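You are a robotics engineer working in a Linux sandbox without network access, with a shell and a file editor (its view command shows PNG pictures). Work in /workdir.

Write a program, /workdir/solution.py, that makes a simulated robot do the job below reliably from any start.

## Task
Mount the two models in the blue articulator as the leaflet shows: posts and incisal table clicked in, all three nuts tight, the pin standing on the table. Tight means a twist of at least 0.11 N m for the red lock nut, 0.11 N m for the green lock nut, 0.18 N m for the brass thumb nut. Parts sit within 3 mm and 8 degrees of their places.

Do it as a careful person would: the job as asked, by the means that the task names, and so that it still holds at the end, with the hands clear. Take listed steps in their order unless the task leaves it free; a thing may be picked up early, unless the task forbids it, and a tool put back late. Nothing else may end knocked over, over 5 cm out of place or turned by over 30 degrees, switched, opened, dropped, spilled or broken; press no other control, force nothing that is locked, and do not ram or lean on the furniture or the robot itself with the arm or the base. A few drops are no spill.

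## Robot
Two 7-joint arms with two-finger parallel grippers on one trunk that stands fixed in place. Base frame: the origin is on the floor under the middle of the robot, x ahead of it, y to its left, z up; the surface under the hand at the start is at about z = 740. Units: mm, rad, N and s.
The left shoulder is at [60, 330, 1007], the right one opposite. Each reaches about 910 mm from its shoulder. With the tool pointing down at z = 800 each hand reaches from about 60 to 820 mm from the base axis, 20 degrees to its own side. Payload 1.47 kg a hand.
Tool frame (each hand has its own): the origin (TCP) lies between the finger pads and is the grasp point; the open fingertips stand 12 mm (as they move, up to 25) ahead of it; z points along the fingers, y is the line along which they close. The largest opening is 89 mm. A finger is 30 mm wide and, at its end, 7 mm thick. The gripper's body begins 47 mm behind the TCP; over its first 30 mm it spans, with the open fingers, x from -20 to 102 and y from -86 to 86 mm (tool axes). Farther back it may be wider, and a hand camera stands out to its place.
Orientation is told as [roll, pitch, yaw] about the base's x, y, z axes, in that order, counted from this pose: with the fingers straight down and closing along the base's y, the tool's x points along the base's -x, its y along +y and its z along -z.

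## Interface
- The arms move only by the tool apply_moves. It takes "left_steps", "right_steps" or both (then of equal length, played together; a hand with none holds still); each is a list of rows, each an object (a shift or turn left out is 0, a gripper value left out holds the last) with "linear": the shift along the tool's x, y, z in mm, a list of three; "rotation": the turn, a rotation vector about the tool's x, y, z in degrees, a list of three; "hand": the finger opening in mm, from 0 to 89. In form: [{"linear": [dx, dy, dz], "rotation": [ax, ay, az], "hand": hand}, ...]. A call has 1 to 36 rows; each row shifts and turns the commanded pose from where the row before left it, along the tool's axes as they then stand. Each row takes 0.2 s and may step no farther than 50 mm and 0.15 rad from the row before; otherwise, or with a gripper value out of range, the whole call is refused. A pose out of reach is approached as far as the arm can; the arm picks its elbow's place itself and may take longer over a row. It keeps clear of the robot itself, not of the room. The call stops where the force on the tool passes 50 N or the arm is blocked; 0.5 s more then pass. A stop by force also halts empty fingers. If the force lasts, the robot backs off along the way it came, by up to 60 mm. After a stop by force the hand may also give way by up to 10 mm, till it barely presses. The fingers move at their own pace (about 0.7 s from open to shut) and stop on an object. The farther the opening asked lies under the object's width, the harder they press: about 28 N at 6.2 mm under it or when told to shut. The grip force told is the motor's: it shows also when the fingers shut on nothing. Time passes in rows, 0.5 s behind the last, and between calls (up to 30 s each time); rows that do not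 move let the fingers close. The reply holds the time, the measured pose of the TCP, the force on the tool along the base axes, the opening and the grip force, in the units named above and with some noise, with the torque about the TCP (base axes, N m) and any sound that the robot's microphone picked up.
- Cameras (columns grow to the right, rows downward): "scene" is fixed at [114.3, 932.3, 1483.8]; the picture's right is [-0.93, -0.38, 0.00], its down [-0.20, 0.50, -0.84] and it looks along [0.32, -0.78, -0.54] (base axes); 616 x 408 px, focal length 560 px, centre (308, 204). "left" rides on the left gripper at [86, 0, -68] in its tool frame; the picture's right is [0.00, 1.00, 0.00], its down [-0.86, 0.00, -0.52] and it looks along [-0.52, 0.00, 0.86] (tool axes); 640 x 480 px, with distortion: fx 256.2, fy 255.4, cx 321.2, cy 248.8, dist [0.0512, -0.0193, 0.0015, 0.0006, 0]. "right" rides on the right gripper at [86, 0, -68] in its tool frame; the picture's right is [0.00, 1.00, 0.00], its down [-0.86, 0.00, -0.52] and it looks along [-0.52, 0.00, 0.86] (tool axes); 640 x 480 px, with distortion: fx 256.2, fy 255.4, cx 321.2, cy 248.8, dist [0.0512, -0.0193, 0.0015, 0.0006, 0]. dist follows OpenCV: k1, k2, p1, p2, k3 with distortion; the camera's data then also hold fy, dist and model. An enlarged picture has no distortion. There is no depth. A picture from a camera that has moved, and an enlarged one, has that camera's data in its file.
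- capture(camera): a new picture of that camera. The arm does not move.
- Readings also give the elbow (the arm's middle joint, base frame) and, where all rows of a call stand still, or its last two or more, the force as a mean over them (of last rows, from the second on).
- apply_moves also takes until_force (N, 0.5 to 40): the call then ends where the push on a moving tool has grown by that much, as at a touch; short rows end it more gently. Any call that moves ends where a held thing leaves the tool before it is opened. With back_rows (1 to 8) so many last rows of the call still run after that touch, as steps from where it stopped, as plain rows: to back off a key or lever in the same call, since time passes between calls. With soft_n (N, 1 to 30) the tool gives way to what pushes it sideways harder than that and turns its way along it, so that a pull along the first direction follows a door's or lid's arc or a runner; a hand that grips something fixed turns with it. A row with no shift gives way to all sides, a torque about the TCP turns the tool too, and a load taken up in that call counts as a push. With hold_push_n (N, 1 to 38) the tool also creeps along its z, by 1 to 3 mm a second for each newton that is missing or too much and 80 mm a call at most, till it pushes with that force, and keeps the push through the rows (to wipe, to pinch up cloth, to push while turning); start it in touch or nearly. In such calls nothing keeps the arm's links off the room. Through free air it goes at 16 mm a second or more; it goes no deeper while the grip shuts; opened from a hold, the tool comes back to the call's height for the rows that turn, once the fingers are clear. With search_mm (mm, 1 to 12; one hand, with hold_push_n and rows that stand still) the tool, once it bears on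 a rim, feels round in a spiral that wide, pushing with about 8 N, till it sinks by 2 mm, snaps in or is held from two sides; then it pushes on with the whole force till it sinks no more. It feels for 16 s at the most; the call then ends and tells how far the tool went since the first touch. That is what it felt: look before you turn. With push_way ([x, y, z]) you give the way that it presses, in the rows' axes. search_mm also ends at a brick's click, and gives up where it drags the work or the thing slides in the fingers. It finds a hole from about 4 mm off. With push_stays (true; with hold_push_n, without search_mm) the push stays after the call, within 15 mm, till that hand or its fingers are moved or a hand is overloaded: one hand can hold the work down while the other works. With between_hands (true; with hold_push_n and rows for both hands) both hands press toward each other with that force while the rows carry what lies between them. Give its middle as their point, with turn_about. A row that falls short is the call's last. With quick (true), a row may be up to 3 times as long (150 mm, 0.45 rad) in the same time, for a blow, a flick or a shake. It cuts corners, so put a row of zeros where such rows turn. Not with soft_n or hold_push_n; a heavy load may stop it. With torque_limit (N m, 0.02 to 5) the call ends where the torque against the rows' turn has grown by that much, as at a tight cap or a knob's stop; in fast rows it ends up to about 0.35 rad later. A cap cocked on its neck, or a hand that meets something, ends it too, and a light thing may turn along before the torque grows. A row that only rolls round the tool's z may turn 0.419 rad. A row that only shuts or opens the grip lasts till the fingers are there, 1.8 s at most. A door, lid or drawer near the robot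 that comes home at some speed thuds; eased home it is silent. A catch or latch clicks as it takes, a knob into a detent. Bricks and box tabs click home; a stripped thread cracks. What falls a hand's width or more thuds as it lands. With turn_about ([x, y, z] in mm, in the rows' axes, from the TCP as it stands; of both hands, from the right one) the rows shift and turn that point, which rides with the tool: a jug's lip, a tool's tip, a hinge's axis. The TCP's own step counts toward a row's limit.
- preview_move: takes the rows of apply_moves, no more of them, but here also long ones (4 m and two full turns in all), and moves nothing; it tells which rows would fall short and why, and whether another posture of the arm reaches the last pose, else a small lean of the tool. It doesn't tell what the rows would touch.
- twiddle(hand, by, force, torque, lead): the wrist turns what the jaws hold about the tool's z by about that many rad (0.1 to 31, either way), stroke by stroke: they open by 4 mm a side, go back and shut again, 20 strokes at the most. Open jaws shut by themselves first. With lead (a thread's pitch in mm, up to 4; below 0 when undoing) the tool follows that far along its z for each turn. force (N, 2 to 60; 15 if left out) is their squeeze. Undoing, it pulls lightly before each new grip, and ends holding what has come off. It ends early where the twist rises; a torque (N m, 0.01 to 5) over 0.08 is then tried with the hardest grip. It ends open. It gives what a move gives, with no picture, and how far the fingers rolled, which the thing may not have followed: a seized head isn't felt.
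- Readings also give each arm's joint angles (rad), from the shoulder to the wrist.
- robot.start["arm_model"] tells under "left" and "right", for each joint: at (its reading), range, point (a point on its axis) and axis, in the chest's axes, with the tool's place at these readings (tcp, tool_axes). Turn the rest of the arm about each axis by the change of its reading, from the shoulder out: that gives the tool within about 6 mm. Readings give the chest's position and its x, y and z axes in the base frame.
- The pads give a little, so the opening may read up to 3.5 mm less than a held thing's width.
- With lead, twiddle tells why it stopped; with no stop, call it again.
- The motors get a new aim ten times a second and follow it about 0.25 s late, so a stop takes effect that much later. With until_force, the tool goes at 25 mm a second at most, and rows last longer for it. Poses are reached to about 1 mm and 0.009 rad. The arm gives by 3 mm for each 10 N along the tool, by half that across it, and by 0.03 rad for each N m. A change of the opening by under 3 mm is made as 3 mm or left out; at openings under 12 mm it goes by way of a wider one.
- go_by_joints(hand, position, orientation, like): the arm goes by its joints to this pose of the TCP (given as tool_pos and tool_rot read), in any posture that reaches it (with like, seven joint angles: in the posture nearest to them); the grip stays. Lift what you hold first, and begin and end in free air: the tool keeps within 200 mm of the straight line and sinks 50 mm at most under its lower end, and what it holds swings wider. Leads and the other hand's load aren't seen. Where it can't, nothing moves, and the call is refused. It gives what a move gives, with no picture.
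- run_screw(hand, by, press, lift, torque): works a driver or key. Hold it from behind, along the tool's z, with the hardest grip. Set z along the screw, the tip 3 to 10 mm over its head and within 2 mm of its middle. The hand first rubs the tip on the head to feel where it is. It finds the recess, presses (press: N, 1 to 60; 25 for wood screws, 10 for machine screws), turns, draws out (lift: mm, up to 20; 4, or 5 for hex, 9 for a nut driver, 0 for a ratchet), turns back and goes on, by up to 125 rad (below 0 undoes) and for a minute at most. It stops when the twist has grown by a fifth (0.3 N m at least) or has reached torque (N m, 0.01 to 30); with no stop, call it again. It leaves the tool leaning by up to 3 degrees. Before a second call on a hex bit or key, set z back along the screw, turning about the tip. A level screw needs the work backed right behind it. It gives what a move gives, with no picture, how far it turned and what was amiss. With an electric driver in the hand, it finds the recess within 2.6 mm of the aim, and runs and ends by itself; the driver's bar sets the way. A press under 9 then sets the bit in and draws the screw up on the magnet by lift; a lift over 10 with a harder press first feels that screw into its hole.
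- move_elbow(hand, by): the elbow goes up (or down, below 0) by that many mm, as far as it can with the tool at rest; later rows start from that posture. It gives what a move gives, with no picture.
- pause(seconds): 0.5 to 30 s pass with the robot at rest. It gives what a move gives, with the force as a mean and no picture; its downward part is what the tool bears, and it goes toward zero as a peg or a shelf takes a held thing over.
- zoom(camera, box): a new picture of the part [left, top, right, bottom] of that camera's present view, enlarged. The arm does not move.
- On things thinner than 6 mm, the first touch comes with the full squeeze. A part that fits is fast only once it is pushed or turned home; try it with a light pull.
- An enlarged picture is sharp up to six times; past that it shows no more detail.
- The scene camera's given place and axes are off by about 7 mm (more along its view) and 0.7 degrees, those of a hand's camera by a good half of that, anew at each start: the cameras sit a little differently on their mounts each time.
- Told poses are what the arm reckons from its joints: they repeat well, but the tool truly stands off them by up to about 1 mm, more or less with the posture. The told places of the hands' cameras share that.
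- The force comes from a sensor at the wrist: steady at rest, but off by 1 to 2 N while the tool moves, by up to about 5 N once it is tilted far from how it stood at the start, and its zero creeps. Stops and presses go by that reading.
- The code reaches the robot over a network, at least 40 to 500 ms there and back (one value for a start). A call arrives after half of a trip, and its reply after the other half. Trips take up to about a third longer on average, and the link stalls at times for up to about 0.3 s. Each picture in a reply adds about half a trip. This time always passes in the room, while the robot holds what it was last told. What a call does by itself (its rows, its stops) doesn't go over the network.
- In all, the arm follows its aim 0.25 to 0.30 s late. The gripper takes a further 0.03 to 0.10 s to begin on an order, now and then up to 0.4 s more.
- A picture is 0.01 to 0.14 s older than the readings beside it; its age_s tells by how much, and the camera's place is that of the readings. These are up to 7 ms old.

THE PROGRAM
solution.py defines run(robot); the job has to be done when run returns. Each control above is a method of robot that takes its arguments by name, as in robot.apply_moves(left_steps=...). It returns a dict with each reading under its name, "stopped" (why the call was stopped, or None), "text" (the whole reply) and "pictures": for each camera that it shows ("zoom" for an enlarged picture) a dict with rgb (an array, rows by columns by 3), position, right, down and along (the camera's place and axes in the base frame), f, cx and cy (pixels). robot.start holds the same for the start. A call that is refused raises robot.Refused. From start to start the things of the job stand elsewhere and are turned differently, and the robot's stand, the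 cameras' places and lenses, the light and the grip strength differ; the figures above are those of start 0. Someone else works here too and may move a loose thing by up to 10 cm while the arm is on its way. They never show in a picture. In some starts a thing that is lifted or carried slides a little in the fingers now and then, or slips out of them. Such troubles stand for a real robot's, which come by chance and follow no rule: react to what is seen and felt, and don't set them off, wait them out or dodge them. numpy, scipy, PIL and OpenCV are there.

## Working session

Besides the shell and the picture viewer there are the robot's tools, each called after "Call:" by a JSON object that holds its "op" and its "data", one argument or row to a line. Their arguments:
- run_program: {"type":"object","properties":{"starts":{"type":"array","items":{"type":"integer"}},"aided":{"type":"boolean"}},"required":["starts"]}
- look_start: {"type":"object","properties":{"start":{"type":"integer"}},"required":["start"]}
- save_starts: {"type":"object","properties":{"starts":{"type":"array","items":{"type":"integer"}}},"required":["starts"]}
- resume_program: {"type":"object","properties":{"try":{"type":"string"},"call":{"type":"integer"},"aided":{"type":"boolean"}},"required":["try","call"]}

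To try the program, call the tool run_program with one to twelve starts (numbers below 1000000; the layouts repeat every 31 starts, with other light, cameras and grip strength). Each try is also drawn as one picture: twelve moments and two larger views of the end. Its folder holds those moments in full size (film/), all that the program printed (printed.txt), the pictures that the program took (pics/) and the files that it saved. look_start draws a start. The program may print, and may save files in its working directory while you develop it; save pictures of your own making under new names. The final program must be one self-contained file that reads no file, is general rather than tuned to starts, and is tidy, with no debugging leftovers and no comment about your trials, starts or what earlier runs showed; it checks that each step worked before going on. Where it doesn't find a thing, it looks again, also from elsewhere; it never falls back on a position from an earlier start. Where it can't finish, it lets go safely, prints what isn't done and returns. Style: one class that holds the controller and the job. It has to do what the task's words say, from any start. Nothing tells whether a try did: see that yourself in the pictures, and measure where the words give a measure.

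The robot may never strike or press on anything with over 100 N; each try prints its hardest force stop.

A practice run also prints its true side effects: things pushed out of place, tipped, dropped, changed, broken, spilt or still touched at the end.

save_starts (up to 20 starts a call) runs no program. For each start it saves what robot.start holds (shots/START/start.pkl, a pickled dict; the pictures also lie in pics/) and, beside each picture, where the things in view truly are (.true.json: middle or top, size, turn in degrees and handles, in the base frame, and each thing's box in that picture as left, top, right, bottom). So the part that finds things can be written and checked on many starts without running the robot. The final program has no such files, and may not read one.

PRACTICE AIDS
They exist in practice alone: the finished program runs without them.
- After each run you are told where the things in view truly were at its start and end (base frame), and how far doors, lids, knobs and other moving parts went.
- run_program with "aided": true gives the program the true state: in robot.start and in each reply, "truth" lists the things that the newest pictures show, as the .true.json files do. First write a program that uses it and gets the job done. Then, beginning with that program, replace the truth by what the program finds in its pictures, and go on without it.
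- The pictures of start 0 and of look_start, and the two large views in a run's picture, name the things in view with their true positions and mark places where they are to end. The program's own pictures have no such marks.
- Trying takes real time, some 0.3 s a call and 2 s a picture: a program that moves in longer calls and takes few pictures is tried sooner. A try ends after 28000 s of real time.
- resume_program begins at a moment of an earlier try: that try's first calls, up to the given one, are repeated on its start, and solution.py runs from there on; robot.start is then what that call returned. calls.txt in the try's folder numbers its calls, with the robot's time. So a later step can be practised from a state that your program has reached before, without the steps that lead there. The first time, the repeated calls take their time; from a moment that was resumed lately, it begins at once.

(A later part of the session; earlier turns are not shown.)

```bash
cd /workdir; cat src/a_geo.py
```

```text
"""Mounts the two dental models in the blue articulator, step by step as its leaflet shows.

Parts are found by colour in pictures from the hand cameras and measured by fitting edge models
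to enlarged pictures. Poses are 4 x 4 matrices; units are mm, rad and N.
"""
from functools import cache
from itertools import product
from types import SimpleNamespace

import cv2
import numpy as np
from scipy import ndimage
from scipy.interpolate import CubicSpline
from scipy.spatial import cKDTree
from scipy.spatial.transform import Rotation

DEG = np.pi / 180
TABLE = 740.0
VOXEL = 0.5


# ---------------------------------------------------------------- poses

def pose(shift=(0, 0, 0), turn=(0, 0, 0)):
    T = np.eye(4)
    T[:3, :3] = Rotation.from_rotvec(turn).as_matrix()
    T[:3, 3] = shift
    return T


def flat(x=0.0, y=0.0, z=0.0, yaw=0.0):
    return pose((x, y, z), (0, 0, yaw))


def inv(T):
    return np.linalg.inv(T)


def apply(T, points):
    return np.asarray(points, float) @ T[:3, :3].T + T[:3, 3]


def unit(v):
    return v / np.maximum(np.linalg.norm(v, axis=-1, keepdims=True), 1e-9)


def turn_of(T):
    return Rotation.from_matrix(T[:3, :3]).as_rotvec()


def yaw_of(T):
    return np.arctan2(-T[0, 1], T[1, 1])


def upright(T):
    """The pose that a part would have there if it stood flat on the table."""
    return flat(*T[:2, 3], TABLE, yaw_of(T))


def lean_of(T):
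    return np.arccos(np.clip(T[2, 2], -1, 1))


def wrap(angle, period=2 * np.pi):
    return (angle + period / 2) % period - period / 2


def raised(T, height):
    return pose((0, 0, height)) @ T


def about(T, point, turn):
    """T turned about a point, both given in the base frame."""
    return pose(point, turn) @ pose(-np.asarray(point)) @ T


def gap(A, B):
    """Distance and angle between two poses."""
    return np.linalg.norm(A[:3, 3] - B[:3, 3]), np.linalg.norm(turn_of(inv(A) @ B))


def between(A, B, step=40.0, turn=0.13):
    """Evenly spaced poses on the straight way from A to B, without A."""
    distance, angle = gap(A, B)
    count = int(np.ceil(max(distance / step, angle / turn, 1e-3)))
    shift, twist = B[:3, 3] - A[:3, 3], turn_of(inv(A) @ B)
    return [pose(shift * k / count) @ A @ pose(turn=twist * k / count) for k in range(1, count + 1)]


# ---------------------------------------------------------------- edge models

def circle(radius, x=0.0, y=0.0, corners=40):
    a = np.arange(corners) * 2 * np.pi / corners
    return np.c_[x + radius * np.cos(a), y + radius * np.sin(a)]


def rounded(corners, radii):
    corners, out = np.array(corners, float), []
    for a, b, c, r in zip(np.roll(corners, 1, 0), corners, np.roll(corners, -1, 0),
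                          np.broadcast_to(radii, len(corners))):
        if r <= 0:
            out.append(b)
            continue
        u, v = unit(a - b), unit(c - b)
        half = np.arccos(u @ v) / 2
        middle, arc = b + unit(u + v) * r / np.sin(half), np.pi - 2 * half
        first, last = b + u * r / np.tan(half) - middle, b + v * r / np.tan(half) - middle
        out += [middle + (first * np.sin((1 - t) * arc) + last * np.sin(t * arc)) / np.sin(arc)
                for t in np.linspace(0, 1, 5 if arc > 0.7 else 2)]
    return np.array(out)


def box(width, depth, x=0.0, y=0.0, radius=0.0):
    return rounded(np.array([[1, -1], [1, 1], [-1, 1], [-1, -1]]) * [width / 2, depth / 2] + [x, y], radius)


def mirrored(half, radii):
    return rounded(np.r_[half, np.array(half)[::-1] * [-1, 1]], radii + radii[::-1])


def solid(low, z0, z1, high=None, cut=False, show='tbs', at=np.eye(4), weight=1.0):
    """A prism or frustum, or a hole if cut. show picks its edges: top, bottom and sides."""
    return SimpleNamespace(low=low, high=low if high is None else high, z0=z0, z1=z1, cut=cut,
                           show=show, at=at, weight=weight)


def solid_edges(s, spacing=1.3):
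    """Points along a solid's edges, each with its tangent and the normals of its two faces."""
    n = len(s.low)
    low, high = np.c_[s.low, np.full(n, s.z0)], np.c_[s.high, np.full(n, s.z1)]
    low_next, high_next, up = np.roll(low, -1, 0), np.roll(high, -1, 0), np.tile([0, 0, 1.0], (n, 1))
    side = unit(np.cross(low_next - low, high - low)) * (-1 if s.cut else 1)
    before, always = np.roll(side, 1, 0), np.ones(n, bool)
    kinds = {'t': (high, high_next, side, up, side + up, always),
             'b': (low, low_next, side, side, side + up, always),
             's': (low, high, side, before, side + before, (side * before).sum(1) < 0.6)}
    a, b, face1, face2, out, sharp = (np.concatenate(c) for c in zip(*(kinds[k] for k in s.show)))
    length = np.linalg.norm(b - a, axis=1)
    counts = np.maximum(1, np.round(length / spacing)).astype(int)
    i = np.repeat(np.arange(len(a)), counts)
    t = np.concatenate([(np.arange(k) + 0.5) / k for k in counts])[:, None]
    R = s.at[:3, :3].T
    return (apply(s.at, a[i] * (1 - t) + b[i] * t), unit(b - a)[i] @ R, face1[i] @ R, face2[i] @ R,
            unit(out)[i] @ R, sharp[i], s.weight * np.minimum(length / counts / spacing, 1)[i])


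def model(*solids):
    """Edge points to fit, voxels to tell what is hidden, and a point cloud to keep clear of."""
    m = SimpleNamespace()
    m.points, m.tangent, m.face1, m.face2, m.out, m.sharp, m.weight = (
        np.concatenate(c) for c in zip(*(solid_edges(s) for s in solids if s.show)))
    m.corners = np.concatenate([apply(s.at, np.c_[ring, np.full(len(ring), z)]) for s in solids
                                if not s.cut for ring, z in ((s.low, s.z0), (s.high, s.z1))])
    m.low, m.high = m.corners.min(0), m.corners.max(0)
    m.middle = (m.low + m.high) / 2
    m.voxels = np.zeros(np.ceil((m.high - m.low) / VOXEL).astype(int), bool)
    for s in solids:
        origin = np.r_[s.low, s.high].min(0)
        size = np.ceil((np.r_[s.low, s.high].max(0) - origin) * 4).astype(int) + 1
        for z in np.arange(s.z0 + 0.15, s.z1, 0.4):
            ring = s.low + (s.high - s.low) * (z - s.z0) / (s.z1 - s.z0)
            mask = np.zeros(size[::-1], np.uint8)
            cv2.fillPoly(mask, [np.round((ring - origin) * 4).astype(np.int32)], 1)
            if not s.cut:
                mask = cv2.erode(mask, np.ones((3, 3), np.uint8), borderValue=0)
            xy = np.argwhere(mask.T) / 4 + origin
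            cells = np.floor((apply(s.at, np.c_[xy, np.full(len(xy), z)]) - m.low) / VOXEL).astype(int)
            cells = cells[((cells >= 0) & (cells < m.voxels.shape)).all(1)]
            m.voxels[tuple(cells.T)] = not s.cut
    skin = np.argwhere(m.voxels & ~ndimage.binary_erosion(m.voxels))
    m.cloud = m.low + (skin[np.unique(skin // 9, axis=0, return_index=True)[1]] + 0.5) * VOXEL
    return m


def blocked(m, points, eye):
    """Which of the points the model hides from the eye, all in the model's own frame."""
    ray = unit(eye - points)
    ray[np.abs(ray) < 1e-6] = 1e-6
    a, b = (m.low - points) / ray, (m.high - points) / ray
    enter = np.maximum(np.minimum(a, b).max(1), 0)
    leave = np.minimum(np.maximum(a, b).min(1), np.linalg.norm(eye - points, axis=1))
    hidden, k = np.zeros(len(points), bool), np.flatnonzero(leave > enter)
    if len(k):
        inside = (leave - enter)[k, None]
        t = enter[k, None] + inside * np.linspace(0, 1, int(inside.max() / 0.9) + 2)
        cells = ((points[k, None] + t[..., None] * ray[k, None] - m.low) / VOXEL).astype(int)
        cells = np.clip(cells, 0, np.array(m.voxels.shape) - 1)
        hidden[k] = m.voxels[cells[..., 0], cells[..., 1], cells[..., 2]].any(1)
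    return hidden


def visible(shot, m, T, others=(), every=1):
    """Indices of the edge points that the shot shows; others are the (model, pose) pairs in the way."""
    eye = apply(inv(T), shot.camera[:3, 3])
    ray = unit(eye - m.points)
    facing1, facing2 = (ray * m.face1).sum(1), (ray * m.face2).sum(1)
    shown = np.where(m.sharp, np.maximum(facing1, facing2) > 0.05, facing1 * facing2 < 0)
    k = np.flatnonzero(shown & (np.abs((ray * m.tangent).sum(1)) < 0.95))[::every]
    k = k[~blocked(m, m.points[k] + 0.7 * m.out[k], eye)]
    for other, at in others:
        k = k[~blocked(other, apply(inv(at) @ T, m.points[k] + 0.7 * m.out[k]), apply(inv(at), shot.camera[:3, 3]))]
    return k


# ---------------------------------------------------------------- fitting models to pictures

def project(shot, points, camera=None):
    """Pixels and depths of points in an undistorted picture."""
    d = apply(inv(shot.camera if camera is None else camera), points)
    depth = np.maximum(d[..., 2], 1.0)
    return shot.f * d[..., :2] / depth[..., None] + [shot.cx, shot.cy], depth


def sample(image, pixels):
    pixels = pixels.astype(np.float32)
    return cv2.remap(image, pixels[..., 0], pixels[..., 1], cv2.INTER_LINEAR, borderMode=cv2.BORDER_REPLICATE)


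def find_edges(shot, m, T, reach, others=()):
    """For each edge point in view, the three strongest colour steps across it within reach."""
    k = visible(shot, m, T, others)
    pixels, depth = project(shot, apply(T, m.points[k]))
    inside = (pixels > 4).all(1) & (pixels < np.array(shot.image.shape[1::-1]) - 5).all(1)
    k, pixels, scale = k[inside], pixels[inside], depth[inside] / shot.f
    if len(k) < 12:
        return None
    along = unit(project(shot, apply(T, m.points[k] + 0.2 * m.tangent[k]))[0] - pixels)
    across = along[:, ::-1] * [1, -1]
    length = int(np.ceil(reach / np.median(scale))) + 3
    s = np.arange(-length, length + 1.0)
    line = pixels[:, None] + s[:, None] * across[:, None]
    profile = np.mean([sample(shot.image, line + a * along[:, None]) for a in (-3, -1.5, 0, 1.5, 3)], 0)
    step = np.linalg.norm(profile[:, 2:] - profile[:, :-2], axis=2)
    step /= np.sqrt(np.linalg.norm(profile.mean(1), axis=1) + 30)[:, None]
    a, b, c = step[:, :-2], step[:, 1:-1], step[:, 2:]
    peak = np.where((b >= a) & (b > c), b, 0)
    row, best = np.arange(len(k))[:, None], np.argsort(-peak, 1)[:, :3]
    fine = np.clip(0.5 * (a - c)[row, best] / np.minimum((a - 2 * b + c)[row, best], -1e-6), -0.5, 0.5)
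    g = peak[row, best]
    return SimpleNamespace(points=m.points[k], weight=m.weight[k], across=across, scale=scale,
                           at=(pixels * across).sum(1)[:, None] + s[2:-2][best] + fine,
                           strength=g ** 2 / (g ** 2 + 0.2) * np.sqrt(g / np.maximum(g[:, :1], 1e-6)))


def edge_errors(shot, edges, T, camera=None):
    pixels = project(shot, apply(T, edges.points), camera)[0]
    return ((pixels * edges.across).sum(1)[:, None] - edges.at) * edges.scale[:, None]


def solve(errors, edges, x, spread, tolerance):
    """Robust step on the unknowns x, held to zero by their spread. Also tells the share of edges met."""
    now = errors(x)
    slope = np.stack([(errors(x + 1e-3 * d) - now)[:, 0] / 1e-3 for d in np.diag(spread)], 1)
    strength, weight = np.concatenate([e.strength for e in edges]), np.concatenate([e.weight for e in edges])
    row, step = np.arange(len(now)), np.zeros(len(x))
    for _ in range(10):
        match = strength / (1 + ((now + (slope @ step)[:, None]) / tolerance) ** 2) ** 2
        best = match.argmax(1)
        w = match[row, best] * weight / 0.4 ** 2
        step = -np.linalg.solve(slope.T @ (slope * w[:, None]) + np.eye(len(x)),
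                                slope.T @ (w * now[row, best]) + x / spread)
    return x + step * spread, match[row, best] @ weight / weight.sum()


def refine(shot, m, T, spread, others=(), reach=2.5):
    """Fits the pose near T; spread is the doubt in its shifts and turns. Returns it and its score."""
    def moved(x):
        return T @ pose(m.middle) @ pose(x[:3], x[3:]) @ pose(-m.middle)

    x, score = np.zeros(6), 0.0
    finest = max(0.7, 2.2 * project(shot, apply(T, m.middle))[1] / shot.f)
    for width in np.maximum([reach, 0.6 * reach, 0.4 * reach, 0, 0], finest):
        edges = find_edges(shot, m, moved(x), width, others)
        if edges is None:
            return T, 0.0
        x, score = solve(lambda y: edge_errors(shot, edges, moved(y)), [edges], x, np.array(spread), 0.4 * width)
    return moved(x), score


def edge_maps(shot, shrink):
    """How clearly an edge of each of eight directions passes near each pixel of the shrunk picture."""
    image = cv2.resize(shot.image, None, fx=shrink, fy=shrink, interpolation=cv2.INTER_AREA)
    dx, dy = cv2.Sobel(image, -1, 1, 0) / 4, cv2.Sobel(image, -1, 0, 1) / 4
    level = np.linalg.norm(cv2.blur(image, (3, 3)), axis=2) + 30
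    steps = [np.linalg.norm(dx * np.cos(a) + dy * np.sin(a), axis=2) for a in np.arange(8) * np.pi / 8]
    maps = []
    for k in range(8):
        g = np.maximum(steps[k] - 1.3 * steps[k - 4], 0) ** 2 / level
        g = g / (g + 0.6)
        maps.append(0.5 * (cv2.GaussianBlur(g, (0, 0), 0.8) + cv2.dilate(g, np.ones((3, 3), np.uint8))))
    return np.pad(maps, ((0, 0), (1, 1), (1, 1)))


def search(shot, m, poses, axes, span, step, others=(), keep=3):
    """Slides each pose along two axes over the picture's edges. Returns the best few that differ."""
    shrink = min(1.0, 1.3 * project(shot, apply(poses[0], m.middle))[1] / shot.f / step)
    maps = edge_maps(shot, shrink)
    grid = np.arange(-round(span / step), round(span / step) + 1) * step
    shifts = np.stack(np.meshgrid(grid, grid), -1).reshape(-1, 2) @ np.asarray(axes, float)
    found = []
    for T in poses:
        k = visible(shot, m, T, others, every=1 + len(m.points) // 500)
        if len(k) < 8:
            continue
        points = apply(T, m.points[k])
        along = project(shot, apply(T, m.points[k] + 0.2 * m.tangent[k]))[0] - project(shot, points)[0]
        direction = np.round(np.arctan2(along[:, 0], -along[:, 1]) * 8 / np.pi).astype(int) % 8
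        pixels = ((project(shot, points + shifts[:, None])[0] + 0.5) * shrink + 1).astype(int)
        u, v = np.clip(pixels[..., 0], 0, maps.shape[2] - 1), np.clip(pixels[..., 1], 0, maps.shape[1] - 1)
        scores = maps[direction, v, u] @ m.weight[k] / m.weight[k].sum()
        found.append((scores.max(), pose(shifts[scores.argmax()]) @ T))
    best, size = [], np.linalg.norm(m.high - m.low) / 2
    for _, T in sorted(found, key=lambda f: -f[0]):
        if len(best) < keep and all(np.dot(gap(T, B), [1, size]) > 4 * step for B in best):
            best.append(T)
    return best



# ---------------------------------------------------------------- wide views of the table

CELL = 3.0
GRID = np.stack(np.meshgrid(np.arange(270, 1000, CELL), np.arange(-660, 540, CELL), indexing='ij'), -1)

# Lowest and highest brightness, redness and blueness, as logarithms of their ratio to the table's.
COLOURS = {'table': ((-0.7, -0.08, -0.07), (0.2, 0.07, 0.06)), 'blue': ((-1.2, -0.5, 0.17), (0.6, 0.0, 0.7)),
           'white': ((0.12, 0.07, -0.04), (1.5, 0.24, 0.13)), 'black': ((-2.5, 0.05, -0.01), (-0.1, 0.26, 0.18)),
           'yellow': ((-1.4, 0.09, -1.5), (1.2, 0.55, -0.06)), 'purple': ((-1.2, 0.2, 0.25), (0.7, 1.0, 1.2)),
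           'mint': ((0.17, -0.09, -0.11), (0.9, 0.08, 0.05)), 'green': ((-1.8, -1.5, -1.2), (0.4, -0.14, -0.11)),
           'red': ((-1.8, 0.4, -0.25), (0.6, 2.5, 0.22))}


def from_above(view, image, height):
    """The image laid onto the grid at a height over the table; zero where the view doesn't reach."""
    pixels, depth = project(view, np.dstack([GRID, np.full(GRID.shape[:2], TABLE + height)]))
    seen = (pixels > 1).all(2) & (pixels < np.array(image.shape[1::-1]) - 2).all(2) & (depth > 50)
    return (sample(image.astype(np.float32), pixels).T * seen.T).T


def tones(view):
    """Each pixel's colour relative to that of the table near it, which takes out light and colour cast."""
    def smooth(image, width):
        small = cv2.resize(image.astype(np.float32), None, fx=0.25, fy=0.25, interpolation=cv2.INTER_AREA)
        return cv2.resize(cv2.GaussianBlur(small, (0, 0), width / 4), image.shape[1::-1])

    red, green, blue = np.log(view.image + 4).transpose(2, 0, 1)
    tone = np.dstack([(red + green + blue) / 3, red - green, blue - green])
    ahead = from_above(view, tone, 0)[(GRID[..., 0] < 760) & (np.abs(GRID[..., 1]) < 450)]
    table = usual = np.median(ahead[ahead[:, 0] > np.log(45)], 0)
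    for width, tolerance in ((60, 0.6), (35, 0.35), (22, 0.2)):
        weight = np.exp(-(((tone - table)[..., 0] / tolerance) ** 2 + ((tone - usual)[..., 1] / 0.05) ** 2
                          + ((tone - usual)[..., 2] / 0.04) ** 2) / 2)
        table = (smooth(tone * weight[..., None], width) + 0.1 * table) / (smooth(weight, width)[..., None] + 0.1)
    return tone - table


def painted(view, colour):
    low, high = COLOURS[colour]
    return ((view.tones > low) & (view.tones < high)).all(2)


def spots(view, m, colour, fold):
    """The two likeliest places of a part, with their scores: its colour within its outline and table round it."""
    height = 0.7 * np.percentile(m.cloud[:, 2], 90)
    inner, outer = (from_above(view, painted(view, c), height) for c in (colour, 'table'))
    outline = np.c_[m.low[:2] + np.argwhere(m.voxels.any(2))[::3] * VOXEL] @ np.eye(2, 3)
    half = int(np.linalg.norm(outline, axis=1).max() / CELL) + 8
    yaws, scores = np.arange(0, 360 / fold if fold else 1, 10) * DEG, []
    for yaw in yaws:
        inside = np.zeros((2 * half + 1,) * 2, bool)
        inside[tuple(np.round(apply(flat(yaw=yaw), outline)[:, :2] / CELL).astype(int).T + half)] = True
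        ring = np.abs(ndimage.distance_transform_edt(~inside) * CELL - 10) < 5
        scores.append(cv2.filter2D(inner, -1, inside / inside.sum()) * cv2.filter2D(outer, -1, ring / ring.sum()) ** 2)
    best, turn, found = np.max(scores, 0), np.argmax(scores, 0), []
    for _ in range(2):
        cell = np.unravel_index(best.argmax(), best.shape)
        found.append((best[cell], flat(*GRID[cell], TABLE, yaws[turn[cell]])))
        best[np.linalg.norm(GRID - GRID[cell], axis=2) < half * CELL] = 0
    return found


def relief(views, known):
    """Points on whatever else stands on the table; known are the (model, pose) pairs to leave out.

    Space is empty where a view sees table through it. Wide things are taken for leaflets that lean back.
    """
    levels = np.arange(0, 55, 6)
    empty = np.zeros(GRID.shape[:2] + levels.shape, bool)
    for view in views:
        even = ndimage.morphological_gradient(view.tones[..., 0], 3) < 0.13
        bare = ndimage.binary_opening(painted(view, 'table') & even, np.ones((9, 9))).astype(np.uint8)
        for m, T in known:
            hull = cv2.convexHull(project(view, apply(T, m.corners))[0].round().astype(np.int32))
            cv2.polylines(cv2.fillConvexPoly(bare, hull, 1), [hull], True, 1, 9)
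        empty |= np.dstack([from_above(view, bare, level) > 0.5 for level in levels])
    taken = ndimage.binary_opening(~empty[..., 0], np.ones((3, 3)))
    heights = ndimage.maximum_filter(taken * 6.0 * np.cumprod(~empty, 2).sum(2), 7) * taken
    heights = ndimage.grey_closing(heights, 7)
    wide = ndimage.maximum_filter(ndimage.minimum_filter(taken, 31), 31) & (GRID[..., 0] > 500)
    behind = np.zeros(GRID.shape[1])
    for row in range(len(GRID)):
        behind = (behind + CELL) * wide[row]
        heights[row] = np.where(wide[row], 1.38 * behind + 3, heights[row])
    heights, places = heights[::2, ::2], GRID[::2, ::2]
    lowest = ndimage.minimum_filter(heights, 3)
    layers = [(heights > z) & (lowest < z) for z in range(3, 300, 9)]
    return np.concatenate([np.c_[places[heights > 0], TABLE + heights[heights > 0]]] + [
        np.c_[places[wall], np.full(wall.sum(), TABLE + 3.0 + 9 * k)] for k, wall in enumerate(layers)])
```

```bash
cd /workdir; cat src/b_parts.py
```

```text
# ---------------------------------------------------------------- the parts
# Each part's origin lies under its axis or key, y points to the articulator's back, z up.

def frame_model():
    solids = [solid(mirrored([(17.2, -78.7), (35.4, -21.9), (60.8, 35.1), (60.8, 65.75)], [5.9] * 4), 0, 12, show='ts'),
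              solid(box(11.9, 11.9, 0, -62), 12, 18, box(9.8, 9.8, 0, -62))]
    for side in (-1, 1):
        solids += [solid(box(22.8, 22.8, 46 * side, 50, 2.9), 12, 20.9),
                   solid(box(14.7, 14.7, 46 * side, 50), 4, 20.9, cut=True, show='t'),
                   solid(circle(2.75, 19 * side, 0, 16), 12, 15, show='sb'),
                   solid(circle(2.75, 19 * side, 0, 16), 15, 17.1, circle(1.45, 19 * side, 0, 16), show='t')]
    return model(*solids)


def key(z):
    return solid(box(23.8, 9.8), z, z + 4.4, box(20.9, 6.9), weight=1.5)


def cast_outline():
    half = [(13.7, -24.7), (24.5, -13.3), (30.8, 2.3), (30.8, 25.7)]
    return rounded([(0, -28.0)] + half + [(-x, y) for x, y in half[::-1]], [6, 6, 6, 6, 2, 2, 6, 6, 6])


def teeth(z0, z1, show):
    row = [(2.6, -20.5, 4.2, 5.3, 5), (7.4, -18.9, 4.6, 5.1, 25), (12.1, -15.3, 5.5, 6.0, 45),
           (16.4, -11.1, 5.8, 6.7, 55), (19.3, -5.4, 5.6, 7.1, 68), (21.9, 2.7, 8.7, 9.1, 78),
           (23.4, 11.8, 7.6, 8.9, 85)]
    return [solid(box(w, d, radius=0.42 * min(w, d)), z0, z1, show=show, weight=0.3,
                  at=flat(side * x, y, 0, side * turn * DEG)) for x, y, w, d, turn in row for side in (-1, 1)]


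def arch_band(half_width):
    half = np.array([(8.4, -18.6), (15.45, -12.3), (20.65, -2), (23.2, 10), (24, 20.15)])
    line = np.r_[half[::-1] * [-1, 1], [(0, -20.6)], half]
    s = np.r_[0, np.cumsum(np.linalg.norm(np.diff(line, axis=0), axis=1))]
    curve, t = CubicSpline(s, line), np.linspace(0, s[-1], 45)
    out = half_width * unit(curve(t, 1))[:, ::-1] * [1, -1]
    return np.r_[curve(t) + out, (curve(t) - out)[::-1]]


def arm_model():
    outline = mirrored([(11.5, -72), (16.9, -19.4), (16.9, 18.65), (33.9, 42.85), (33.9, 54.9)], [4, 0, 0, 4, 4])
    axles = [solid(circle(4, corners=24), 33.9, 55.8, show='ts', at=pose((0, 49.8, 4), (0, side * np.pi / 2, 0)),
                   weight=0.5) for side in (-1, 1)]
    return model(solid(outline, 0, 8, show='ts'), solid(box(13, 13), 0, 8, cut=True, show='t'),
                 solid(circle(8, 0, -62, 28), 8, 16.2), solid(circle(4.9, 0, -62, 20), 0, 16.2, cut=True, show='t'),
                 *axles)


def stud(radius, z0, z1, y=0.0):
    return [solid(circle(radius, 0, y, 20), z0, z1 - 1.7, show='bs'),
            solid(circle(radius, 0, y, 20), z1 - 1.7, z1, circle(radius - 1, 0, y, 20), show='t')]


def post_model():
    return model(solid(box(13.7, 13.7), 0, 62.2, show='bs'), solid(box(13.8, 25.7, 0, 3.1), 62.2, 72.5, show='bs'),
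                 solid(box(13.8, 5.2, 0, -7.15), 72.5, 81.8, box(13.8, 4, 0, -7.1)),
                 solid(box(13.8, 11.4, 0, 10.25), 72.5, 81.8, box(13.8, 10, 0, 10.2)), *stud(2.5, 81.8, 94, 10.2))


def nut_model(radius, bore):
    return model(solid(circle(radius), 0, 3, show='bs'), solid(circle(radius - 1.5), 3, 5, show=''),
                 solid(circle(radius - 0.1), 5, 14, show='s'), solid(circle(radius - 0.65), 13, 14.2, show='t'),
                 solid(circle(bore, corners=20), 0, 14.2, cut=True, show='t', weight=2))


def holds(turns, width, floor, depth, x=0.0, y=0.0):
    """Ways to grip a part: across this width at x, y, with the pads covering it from floor to floor + depth."""
    return [SimpleNamespace(turn=turn * DEG, width=width, floor=floor, depth=depth, x=x, y=y) for turn in turns]


def part(shape, fold, colour, seat=None, grips=(), spare=(), entry=9, tilt=16, rest=0.0):
    """A part looks the same at fold turns (0: any), and belongs at seat in the frame.

    It is set in with one of its grips, the hand leaning by tilt degrees at most; spare grips serve to move it about.
    On its way in it may touch from the height entry on, and until it is fastened it stands rest above its seat.
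    """
    return SimpleNamespace(model=shape, fold=fold, colour=colour, seat=seat, grips=list(grips), spare=list(spare),
                           entry=entry, tilt=tilt, rest=rest)


def make_parts():
    anyhow, across, along = range(0, 360, 15), (90, 270), (0, 180)
    post, lock_nut = post_model(), nut_model(12.4, 2.86)
    black = model(solid(circle(26), 0, 7.9), key(7.9),
                  *(solid(circle(3.4, x, 0, 20), 0, 7.9, cut=True, show='t', weight=1.5) for x in (-19, 19)))
    white = model(solid(circle(26), 0, 8), solid(box(12, 12), 8, 14.5, box(10, 10), weight=1.5), *stud(3, 14.5, 30.1))
    record = model(solid(arch_band(8), 0, 8.2), solid(arch_band(4.75), 5.7, 8.2, arch_band(6.25), cut=True, show='tb',
                                                      weight=0.4))
    pin = model(solid(circle(1, corners=20), 0, 5, circle(3, corners=20), show='s'),
                solid(circle(3, corners=20), 5, 72.4, show='s'), solid(circle(6.9, corners=28), 72.4, 85.7))
    sockets = [h for x in (-46, 46) for h in holds(across + along, 22.8, 13.5, 7.4, x, 50)]
    corners = holds((40, 220), 63, 1.3, 7, -7.5, -1.5) + holds((140, 320), 63, 1.3, 7, 7.5, -1.5)
    return {
        'frame': part(frame_model(), 1, 'blue', spare=sockets),
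        'rack': part(model(solid(box(140, 44, radius=4), 0, 24.1, show='ts')), 2, 'white'),
        'black plate': part(black, 2, 'black', flat(z=12), holds(anyhow, 52, 1.5, 6.5)),
        'incisal table': part(model(solid(box(27.8, 27.8, radius=3.8), 0, 14.9)), 4, 'black', flat(0, -62, 12),
                              holds(across + along, 27.8, 2.5, 12), entry=10, rest=1),
        'lower model': part(model(solid(cast_outline(), 0, 11.1), *teeth(11.1, 21.7, 't')), 1, 'yellow', flat(z=20.5),
                            holds(across, 61.6, 1.5, 9.5, y=11), holds(along, 53, 1.5, 9.5, y=-0.9)),
        'bite record': part(record, 1, 'purple', flat(z=40.3), holds(across, 63.5, 1.3, 7, y=11), corners),
        'upper model': part(model(solid(cast_outline(), 12.5, 23.2), key(23.2), *teeth(0, 12.5, '')), 1, 'mint',
                            flat(z=45.7), holds(across, 61.6, 12, 11, y=11), holds(along, 53, 12, 11, y=-0.9)),
        'white plate': part(white, 4, 'white', flat(z=69.1), holds(anyhow, 52, 1.5, 6.5), tilt=0),
        'green post': part(post, 1, 'green', flat(46, 50, 4), holds(across, 13.8, 47, 30, y=1), entry=24, tilt=40, rest=1.8),
        'red post': part(post, 1, 'red', flat(-46, 50, 4), holds(across, 13.8, 47, 30, y=1), entry=24, tilt=40, rest=1.8),
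        'upper arm': part(arm_model(), 1, 'blue', flat(z=76.5), holds(across, 33.8, 1.3, 6.7, y=3),
                          holds((0, 30, 150, 180, 210, 330), 16, 9.3, 6.9, y=-62), entry=27),
        'green nut': part(lock_nut, 0, 'green', flat(46, 60.2, 85.8), holds(anyhow, 24.8, 4, 10), entry=18, tilt=0, rest=4.7),
        'red nut': part(lock_nut, 0, 'red', flat(-46, 60.2, 85.8), holds(anyhow, 24.8, 4, 10), entry=18, tilt=0, rest=4.7),
        'brass nut': part(nut_model(13.9, 3.37), 0, 'yellow', flat(z=84.5), holds(anyhow, 27.8, 4, 10), entry=20, tilt=0,
                          rest=6.3),
        'pin': part(pin, 0, 'black', flat(0, -62, 27), holds(anyhow, 13.8, 71.5, 14), entry=72, tilt=40),
    }


ORDER = ('black plate', 'incisal table', 'lower model', 'bite record', 'upper model', 'white plate', 'green post',
         'red post', 'upper arm', 'green nut', 'red nut', 'brass nut', 'pin')
RACKED = {'green post': flat(-52, 0, 6.4), 'red post': flat(0, 0, 6.4), 'pin': flat(48, 0, 6.4)}
CLICKS = {'incisal table': 14.9, 'green post': 81.8, 'red post': 81.8}  # the height of the face to press on
THREADS = {'green nut': (0.8, 0.2), 'red nut': (0.8, 0.2), 'brass nut': (1.0, 0.27)}  # pitch, and twist in N m


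# ---------------------------------------------------------------- the hands

SIDE = {'left': 1, 'right': -1}
DOWN = np.diag([-1.0, 1, -1, 1])
MOUNT = np.array([[0, -0.8563, -0.5165, 86], [1, 0, 0, 0], [0, -0.5165, 0.8563, -68], [0, 0, 0, 1.0]])


def tool_pose(position, yaw, tilt=0.0):
    """Fingers down, then tilted toward the camera's side; at yaw 0 that side faces the robot."""
    return flat(*position, yaw) @ pose(turn=(0, tilt, 0)) @ DOWN


def fingertip(opening):
    """How far the fingertips stand ahead of the TCP; they swing on 55 mm links."""
    return np.sqrt(55 ** 2 - (opening / 2 - 9) ** 2) - 30


def hand_boxes(opening):
    """Fingers, knuckles, body, camera and wrist, as low and high corners for the tool's half with y > 0."""
    tip, y = fingertip(opening), opening / 2
    return np.array([[(-15, y, tip - 19), (15, y + 7, tip)],
                     [(-16, y, tip - 42), (16, y + 13, tip - 19)],
                     [(-18, y, tip - 55), (18, y + 25, tip - 42)],
                     [(-20, 0, -110), (20, y + 42, tip - 55)],
                     [(55, 0, -125), (110, 25, -47)],
                     [(-48, 0, -300), (48, 55, -77)]])


@cache
def finger_model(opening):
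    return model(*(solid(box(high[0] - low[0], high[1] - low[1] + 1, 0, side * (low[1] + high[1]) / 2),
                         low[2], high[2] + 0.5) for low, high in hand_boxes(opening)[:3] for side in (-1, 1)))


def hand_clearance(T, opening, cloud):
    local = apply(inv(T), cloud[(np.abs(cloud[:, :2] - T[:2, 3]) < 190).all(1)])
    local[:, 1] = np.abs(local[:, 1])
    low, high = hand_boxes(opening).transpose(1, 0, 2)[:, :, None]
    outside = np.maximum(np.maximum(low - local, local - high), 0)
    return np.sqrt((outside ** 2).sum(2).min(initial=1e4))


def grasp(hold, tilt):
    """The tool's pose in a part's frame; on a low part the fingers' lowest corner is at the hold's floor."""
    aside = min(10.0, 30 * tilt) if hold.depth < 13 else 0.0
    anchor = (-aside, 0, fingertip(hold.width) - hold.depth / 2)
    T = tool_pose((hold.x, hold.y, hold.floor + hold.depth / 2), hold.turn, tilt) @ pose(-np.array(anchor))
    lowest = apply(T, [(x, 0, fingertip(hold.width) - 3) for x in (-12, 12)])[:, 2].min() - 3
    return raised(T, hold.floor - lowest) if hold.depth < 13 else T
```

```bash
cd /workdir; sed -n 1,360p src/c_job.py
```

```text
GOOD, FAIR = 0.38, 0.3  # shares of a model's edges that a sure and a likely fit meet


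class Articulator:
    """The controller of both arms, and the job."""

    def __init__(self, robot):
        self.robot = robot
        self.reading = dict(robot.start)
        self.parts = make_parts()
        self.aim = {hand: self.tool(hand) for hand in SIDE}
        self.mount = {hand: MOUNT for hand in SIDE}
        self.shoulder = {hand: np.add(robot.start['chest position'], robot.start['arm_model'][hand]['point'][0])
                         for hand in SIDE}
        self.lens = {hand: robot.start['pictures'][hand] for hand in SIDE}
        self.parked = set()
        self.where = {}
        self.held = None
        self.mounted = []
        self.strangers = np.zeros((0, 3))
        self.snapped = False
        self.bias = 0.0

    # ------------------------------------------------------------ moving

    def note(self, reply):
        self.reading.update(reply)
        self.snapped |= 'snap' in str(reply.get('heard'))
        return reply

    def tool(self, hand):
        T = np.eye(4)
        T[:3, :3] = Rotation.from_euler('xyz', self.reading[hand + '_tool_rot']).as_matrix()
        T[:3, 3] = self.reading[hand + '_tool_pos']
        return T @ DOWN

    def opening(self, hand):
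        return self.reading[hand + '_grip_width']

    def force(self, hand):
        return np.array(self.reading[hand + '_contact_force'], float)

    def holding(self, hand):
        return self.held is not None and self.held.hand == hand

    def play(self, hand, poses, grip=None, rest=0, **options):
        """Takes the tool through the poses, one a row. Returns why it was stopped, if it was."""
        poses = list(poses) + [poses[-1] if len(poses) else self.aim[hand]] * rest
        for first in range(0, len(poses), 36):
            rows = []
            for T in poses[first:first + 36]:
                step = inv(self.aim[hand]) @ T
                rows.append({'linear': step[:3, 3].tolist(), 'rotation': (turn_of(step) / DEG).tolist()})
                self.aim[hand] = T
            if grip is not None:
                rows[0]['hand'] = float(np.clip(grip, 0, 89))
            stopped = self.note(self.robot.apply_moves(**{hand + '_steps': rows}, **options))['stopped']
            distance, angle = gap(self.aim[hand], self.tool(hand))
            if stopped or distance > 2 or angle > 0.015 or 'hold_push_n' in options:
                self.aim[hand] = self.tool(hand)
            if stopped or (distance > 6 or angle > 0.06) and 'hold_push_n' not in options:
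                return stopped or 'fell short'
        return None

    def line(self, hand, goal, step=40.0, **options):
        return self.play(hand, between(self.aim[hand], goal, step), **options)

    def approach(self, hand, goal, height):
        """Sinks to a height over the goal, and takes out the lag that the joints have on their way down."""
        self.line(hand, raised(goal, height + 6), 15)
        stopped = self.line(hand, raised(goal, height), 3, rest=2)
        miss, self.bias = inv(raised(goal, height)) @ self.tool(hand), self.force(hand)[2]
        self.aim[hand] = raised(goal, height) @ pose(0.8 * miss[:3, 3], 0.8 * turn_of(miss))
        return stopped

    def grip(self, hand, opening):
        self.play(hand, [], grip=opening, rest=3)

    def slack(self, hand, T):
        """How much farther the arm could stretch at this pose."""
        flange = T[:3, 3] - 247 * T[:3, 2] - self.shoulder[hand]
        along = flange @ T[:3, 2]
        return 631 - np.hypot(along, np.linalg.norm(flange - along * T[:3, 2]) - 76)

    def within_reach(self, hand, T):
        inward = unit((self.shoulder[hand] - T[:3, 3]) * [1, 1, 0])
        for _ in range(4):
            T = pose(inward * max(0.0, -self.slack(hand, T))) @ T
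        return T

    def bearing(self, hand, point):
        return np.arctan2(point[1] - self.shoulder[hand][1], point[0] - self.shoulder[hand][0])

    def wrist(self, hand, T):
        """The wrist's turn, from its stop with the camera toward the shoulder."""
        return wrap(SIDE[hand] * (yaw_of(T) - self.bearing(hand, T[:3, 3])) - 155 * DEG) + 155 * DEG

    def obstacles(self, *without):
        clouds = [apply(T, self.parts[name].model.cloud) for name, T in self.where.items() if name not in without]
        return np.concatenate(clouds + [self.strangers])

    def route(self, hand, goal, rise, retreat):
        """Up, across and down, with the wrist turning the way round that its joint allows."""
        start = self.aim[hand]
        turned = self.reading[hand + '_joint angles'][6] + np.pi - 15 * DEG
        first = turned + wrap(self.wrist(hand, start) - turned)
        yaws = [self.bearing(hand, T[:3, 3]) + SIDE[hand] * w for T, w in ((start, first), (goal, self.wrist(hand, goal)))]
        leans = [flat(yaw=-yaw) @ T for yaw, T in zip(yaws, (start, goal))]
        corners = [start]
        for t in np.linspace(0, 1, 2 + int(max(abs(yaws[1] - yaws[0]) / 0.25, gap(start, goal)[0] / 78))):
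            T = flat(yaw=yaws[0] + t * (yaws[1] - yaws[0])) @ leans[0] @ pose(turn=t * turn_of(inv(leans[0]) @ leans[1]))
            T[:3, 3] = start[:3, 3] + t * (goal[:3, 3] - start[:3, 3])
            T[0, 3] -= retreat * min(1.0, 4 * t, 4 - 4 * t)
            if rise:
                T[2, 3] = max(start[2, 3], goal[2, 3]) + rise
            corners.append(self.within_reach(hand, T))
        corners.append(goal)
        return [T for A, B in zip(corners, corners[1:]) if np.dot(gap(A, B), [1, 100]) > 0.01 for T in between(A, B)]

    def fly(self, hand, goal, grip=None):
        """Goes to a pose in free air, by the lowest route that keeps clear of everything."""
        cloud, opening = self.obstacles(), max(self.opening(hand), grip or 0)
        load = self.holding(hand) and (cKDTree(cloud), apply(self.held.pose, self.parts[self.held.name].model.cloud[::3]))

        def clearance(T):
            free = hand_clearance(T, opening, cloud)
            return min(free, load[0].query(apply(T, load[1]), distance_upper_bound=40)[0].min()) if load else free

        wanted = min(18.0, clearance(self.aim[hand]) - 1, clearance(goal) - 1)
        best, path = -1.0, []
        for rise, retreat in ((0, 0), (1, 0), (30, 0), (60, 0), (95, 0), (60, 70), (130, 0), (110, 80), (170, 130)):
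            poses = self.route(hand, goal, rise, retreat)
            free = min(map(clearance, poses), default=wanted)
            if free > best:
                best, path = free, poses
            if free >= wanted:
                break
        stopped = self.play(hand, path, grip=grip, rest=2)
        if not stopped and gap(self.tool(hand), goal)[0] > 1.5:
            stopped = self.line(hand, goal, rest=2)
        return not stopped and np.dot(gap(self.tool(hand), goal), [1, 100]) < 8

    def travel(self, hand, goal, grip=None):
        """Takes a hand to a pose over the work, with the other one out of its way."""
        self.park('left' if hand == 'right' else 'right')
        if self.twisted(hand):
            self.park(hand)
        self.parked.discard(hand)
        return self.fly(hand, goal, grip)

    def twisted(self, hand):
        return np.abs(np.take(self.reading[hand + '_joint angles'], [2, 4])).max() > 1.0

    def park(self, hand):
        """Takes a hand aside and, if its arm has wound itself up, back to a plain posture."""
        rest = tool_pose(self.shoulder[hand] + (400, 200 * SIDE[hand], -20), 120 * DEG * SIDE[hand])
        if hand in self.parked:
            return
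        if self.tool(hand)[2, 3] < rest[2, 3] + 40:
            self.fly(hand, rest)
        if self.twisted(hand) or gap(self.tool(hand), rest)[0] > 10:
            try:
                self.note(self.robot.go_by_joints(hand=hand, position=rest[:3, 3].tolist(), orientation=[0, 0, yaw_of(rest)],
                                                  like=[-0.45, -0.1, 0, 2.1, 0, 1.15, -1.5]))
                self.aim[hand] = self.tool(hand)
            except self.robot.Refused:
                self.fly(hand, rest)
        self.parked.add(hand)

    # ------------------------------------------------------------ looking

    def pixels(self, hand, T, points):
        """Where points would lie in the hand camera's whole picture with the tool at T."""
        lens, d = self.lens[hand], apply(inv(T @ self.mount[hand]), points)
        xy = d[:, :2] / np.maximum(d[:, 2:], 1.0)
        r2 = np.minimum((xy ** 2).sum(1, keepdims=True), 2.5)
        return xy * (1 + lens['dist'][0] * r2 + lens['dist'][1] * r2 ** 2) * lens['f'] + [lens['cx'], lens['cy']]

    def shoot(self, hand, points, margin=0.0):
        """An enlarged picture of the points and a margin round them."""
        T, size = self.tool(hand), np.array(self.lens[hand]['rgb'].shape[1::-1])
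        pixels = self.pixels(hand, T, np.concatenate([points + d for d in np.r_[np.eye(3)[:2], -np.eye(3)[:2]] * margin]))
        low, high = pixels.min(0) - 3, pixels.max(0) + 3
        half = size * np.clip(((high - low) / size).max(), 1 / 6, 1) / 2
        middle = np.clip((low + high) / 2, half, size - half)
        area = np.round(np.r_[middle - half, middle + half]).astype(int).tolist()
        picture = self.robot.zoom(camera=hand, box=area)['pictures']['zoom']
        axes = np.stack([picture['right'], picture['down'], picture['along']], 1)
        T[:3, :3] = Rotation.from_matrix(axes @ MOUNT[:3, :3].T).as_matrix()
        return SimpleNamespace(hand=hand, tool=T, camera=T @ self.mount[hand], f=picture['f'], cx=picture['cx'],
                               cy=picture['cy'], image=cv2.GaussianBlur(picture['rgb'].astype(np.float32), (0, 0), 1.0))

    def in_the_way(self, shot, name):
        """The fingers and the other parts, as far as they could hide this one."""
        things = [(finger_model(round(self.opening(shot.hand))), shot.tool)]
        carried = {self.held.name: shot.tool @ self.held.pose} if self.holding(shot.hand) else {}
        for other, T in {**self.where, **carried}.items():
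            if other != name and np.linalg.norm(T[:2, 3] - shot.tool[:2, 3]) < 260:
                things.append((self.parts[other].model, T))
        return things

    def measure(self, hand, name, guess, span=4.0, swing=6 * DEG, doubt=(0.6, 0.004), shot=None):
        """Fits an upright part within span and swing of a guess; doubt is that in its height and lean."""
        p = self.parts[name]
        shot = shot or self.shoot(hand, apply(guess, p.model.corners), span + 2)
        others = self.in_the_way(shot, name)
        step = max(1.0, span / 9)
        turn = 1.6 * step / np.linalg.norm((p.model.high - p.model.low)[:2] / 2.4)
        count = int(min(swing, np.pi / p.fold) / turn + 0.5) if p.fold else 0
        poses = [guess @ flat(yaw=k * turn) for k in range(-count, count + 1)]
        spread = (3, 3, doubt[0], doubt[1], doubt[1], 0.1 if p.fold else 1e-4)
        fits = [refine(shot, p.model, T, spread, others, 1.5 * step)
                for T in search(shot, p.model, poses, np.eye(3)[:2], span, step, others)]
        return max(fits, key=lambda fit: fit[1], default=(guess, 0.0)) + (shot,)

    def measure_held(self, hand):
        """Fits the part between the fingers, where it may have slid or swung. Returns the score."""
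        m = self.parts[self.held.name].model
        shot = self.shoot(hand, apply(self.tool(hand) @ self.held.pose, m.corners), 6)
        others, guess = self.in_the_way(shot, self.held.name), shot.tool @ self.held.pose
        pads = apply(shot.tool, (0, 0, fingertip(self.opening(hand)) - self.held.hold.depth / 2))
        poses = [about(guess, pads, shot.tool[:3, 1] * a * DEG) for a in range(-12, 13, 3)]
        spread = (1, 1, 0.6, 0.03, 0.03, 0.04 if self.parts[self.held.name].fold else 1e-4)
        starts = [guess] + search(shot, m, poses, shot.tool[:3, [0, 2]].T, 6, 1.0, others, 2)
        fits = [refine(shot, m, T, spread, others, 2.0) for T in starts]
        T, score = max(fits, key=lambda fit: fit[1] + 0.03 * (fit is fits[0]))
        self.held.pose = inv(shot.tool) @ T
        return score

    def viewpoint(self, hand, point, yaw, tilt, distance):
        """A reachable pose from which the hand's camera sees the point ahead of the fingers."""
        T = tool_pose(point, yaw, tilt)
        sight = apply(self.mount[hand], (0, -0.17 * distance, 0.985 * distance))
        return self.within_reach(hand, T @ pose(-sight))

    def calibrate(self, hand):
        """Finds how the camera sits on the hand, from views of the frame all round."""
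        frame, cloud, shots = self.parts['frame'].model, self.obstacles(), []
        corners = apply(self.where['frame'], frame.corners)
        middle = apply(self.where['frame'], frame.middle)
        for turn, tilts in ((25, (-15, -25)), (85, (10, -5, -20)), (150, (0, 20, 35, 50)), (225, (20, 35, 5, 50)),
                            (295, (-10, 5, -25))):
            for tilt in tilts:
                T = self.viewpoint(hand, middle, self.bearing(hand, middle) + SIDE[hand] * turn * DEG, tilt * DEG, 240)
                pixels = self.pixels(hand, T, corners)
                seen = (pixels > 10).all() and (pixels < (630, 340)).all()
                if seen and 10 * DEG < self.wrist(hand, T) < 320 * DEG and hand_clearance(T, 89, cloud) > 25:
                    if self.travel(hand, T, 89):
                        guess = shots[-1].seen if shots else self.where['frame']
                        T, score, shot = self.measure(hand, 'frame', guess, 18, 6 * DEG, (5, 0.015))
                        shot.seen, score = refine(shot, frame, T, (3, 3, 5, 0.02, 0.02, 0.02), self.in_the_way(shot, 'frame'))
                        shot.edges = find_edges(shot, frame, shot.seen, 0.8, self.in_the_way(shot, 'frame'))
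                        shots += [shot] * int(score > 0.4)
                    break
        if len(shots) < 3:
            return False
        start, mount = flat(*shots[0].seen[:2, 3], TABLE, yaw_of(shots[0].seen)), self.mount[hand]

        def errors(x):
            return np.concatenate([edge_errors(s, s.edges, start @ flat(*x[6:10]),
                                               pose(x[10 + 3 * k:13 + 3 * k]) @ s.tool @ mount @ pose(x[:3], x[3:6]))
                                   for k, s in enumerate(shots)])

        spread = np.r_[4, 4, 5, 0.008, 0.008, 0.008, 20, 20, 0.2, 0.1, np.full(3 * len(shots), 0.25)]
        x = np.zeros(len(spread))
        for tolerance in (15, 5, 1.5, 0.5, 0.3):
            x, score = solve(errors, [s.edges for s in shots], x, spread, tolerance)
        if score > 0.4:
            self.mount[hand], self.where['frame'] = mount @ pose(x[:3], x[3:6]), start @ flat(*x[6:10])
        return score > 0.4

    # ------------------------------------------------------------ finding

    def survey(self, names, everywhere=False):
        """Looks over the table for these parts, first where the first one was. Returns the wide views."""
        before, quality, views = dict(self.where), dict.fromkeys(names, 0.0), []
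        stations = [('left', 420, 150), ('left', 680, 150), ('right', 420, -290), ('right', 680, -290)]
        if not everywhere and names[0] in before:
            stations.sort(key=lambda s: np.linalg.norm(before[names[0]][:2, 3] - s[1:] - (60, 0)))
        further = [('right', 540, -70), ('left', 540, 330), ('right', 540, -460), ('left', 330, -60)]
        for hand, x, y in stations + further:
            if min(quality.values()) > 0.2 and (len(views) >= len(stations) or not everywhere):
                break
            T = tool_pose((0, 0, 0), np.pi, 27 * DEG)
            T = self.within_reach(hand, pose((x, y, TABLE + 380) - apply(T, self.mount[hand][:3, 3])) @ T)
            if not self.travel(hand, T, None if self.holding(hand) else 89):
                continue
            view = self.shoot(hand, np.array([[x, y, TABLE]]), 900)
            view.tones = tones(view)
            views.append(view)
            for name in names:
                p = self.parts[name]
                for likeness, guess in spots(view, p.model, p.colour, p.fold):
                    if name == 'rack':
                        likeness, guess = self.face_rack(view, likeness, guess, before)
                    known = quality[name] > 0.3 and gap(guess, self.where[name])[0] < 25
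                    if likeness > max(0.35, quality[name]) and not known:
                        swing = 12 * DEG if np.ptp(p.model.corners) > 100 else np.pi
                        T, score, _ = self.measure(hand, name, guess, 16, swing, (3, 0.01))
                        if score > FAIR and likeness * score > quality[name]:
                            quality[name] = likeness * score
                            self.settle(name, upright(T))
        missing = [name for name in names if not quality[name]]
        if missing:
            raise RuntimeError('cannot find the ' + ' or the '.join(missing))
        return views

    def face_rack(self, view, likeness, guess, before):
        """Tells the rack from other white bars, and which way round it stands, by the posts in it."""
        posts = [name for name in ('green post', 'red post') if name not in self.mounted]
        turns = [guess, guess @ flat(yaw=np.pi)]
        if not posts:
            T = min(turns, key=lambda T: gap(T, before['rack'])[1])
            return 1.5 * likeness * (gap(T, before['rack'])[0] < 130), T
        shares = []
        for T in turns:
            pixels = [project(view, apply(T @ RACKED[name], [[(x, y, 65) for x in (-12, -6, 0, 6, 12) for y in (-12, 0, 12)]]))[0]
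                      for name in posts]
            shares.append(np.mean([min(1.0, 5 * sample(painted(view, self.parts[name].colour).astype(np.float32), at).mean())
                                   for name, at in zip(posts, pixels)]))
        return 1.8 * likeness * max(shares), turns[np.argmax(shares)]

    def settle(self, name, T):
        """Notes where a part stands, and with it what it carries."""
        if name == 'frame':
            self.where.update({rider: T @ inv(self.where[name]) @ self.where[rider] for rider in self.mounted})
        if name == 'rack':
            taken = self.mounted + [self.held and self.held.name]
            self.where.update({rider: T @ slot for rider, slot in RACKED.items() if rider not in taken})
        self.where[name] = T

    def map_table(self, names):
        """Finds these parts, and takes everything else on the table as something to keep clear of."""
        views = self.survey(names, everywhere=True)
        self.strangers = relief(views, [(self.parts[name].model, self.where[name]) for name in names])

    def locate(self, hand, name):
        """Measures a part from where the hand is. Tells if it was there; if not, it is looked for."""
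        guess = self.where[name]
        on_table = guess[2, 3] < TABLE + 1
        for span, swing in ((5, 6 * DEG), (16, 25 * DEG)):
            T, score, _ = self.measure(hand, name, guess, span, swing, (0.6, 0.004) if on_table else (0.8, 0.03))
            if score > GOOD:
                self.settle(name, upright(T) if on_table else T)
                return True
        self.survey(['rack' if name in RACKED else name])
        return False

    # ------------------------------------------------------------ choosing a grasp

    def awkwardness(self, hand, T, opening, lift, cloud):
        """What speaks against gripping or letting go at this pose, coming from above; inf if it can't be done."""
        slack, wrist = min(self.slack(hand, T), self.slack(hand, raised(T, lift))), self.wrist(hand, T)
        if slack < 0 or not 10 * DEG < wrist < 322 * DEG:
            return np.inf
        lowest = apply(T, [(x, 0, fingertip(opening)) for x in (-15, 15)])[:, 2].min()
        cloud = cloud[cloud[:, 2] > lowest - 1]
        free = min(hand_clearance(raised(T, h), opening, cloud) for h in (0, lift / 2, lift))
        if free < 1.5:
            return np.inf
```

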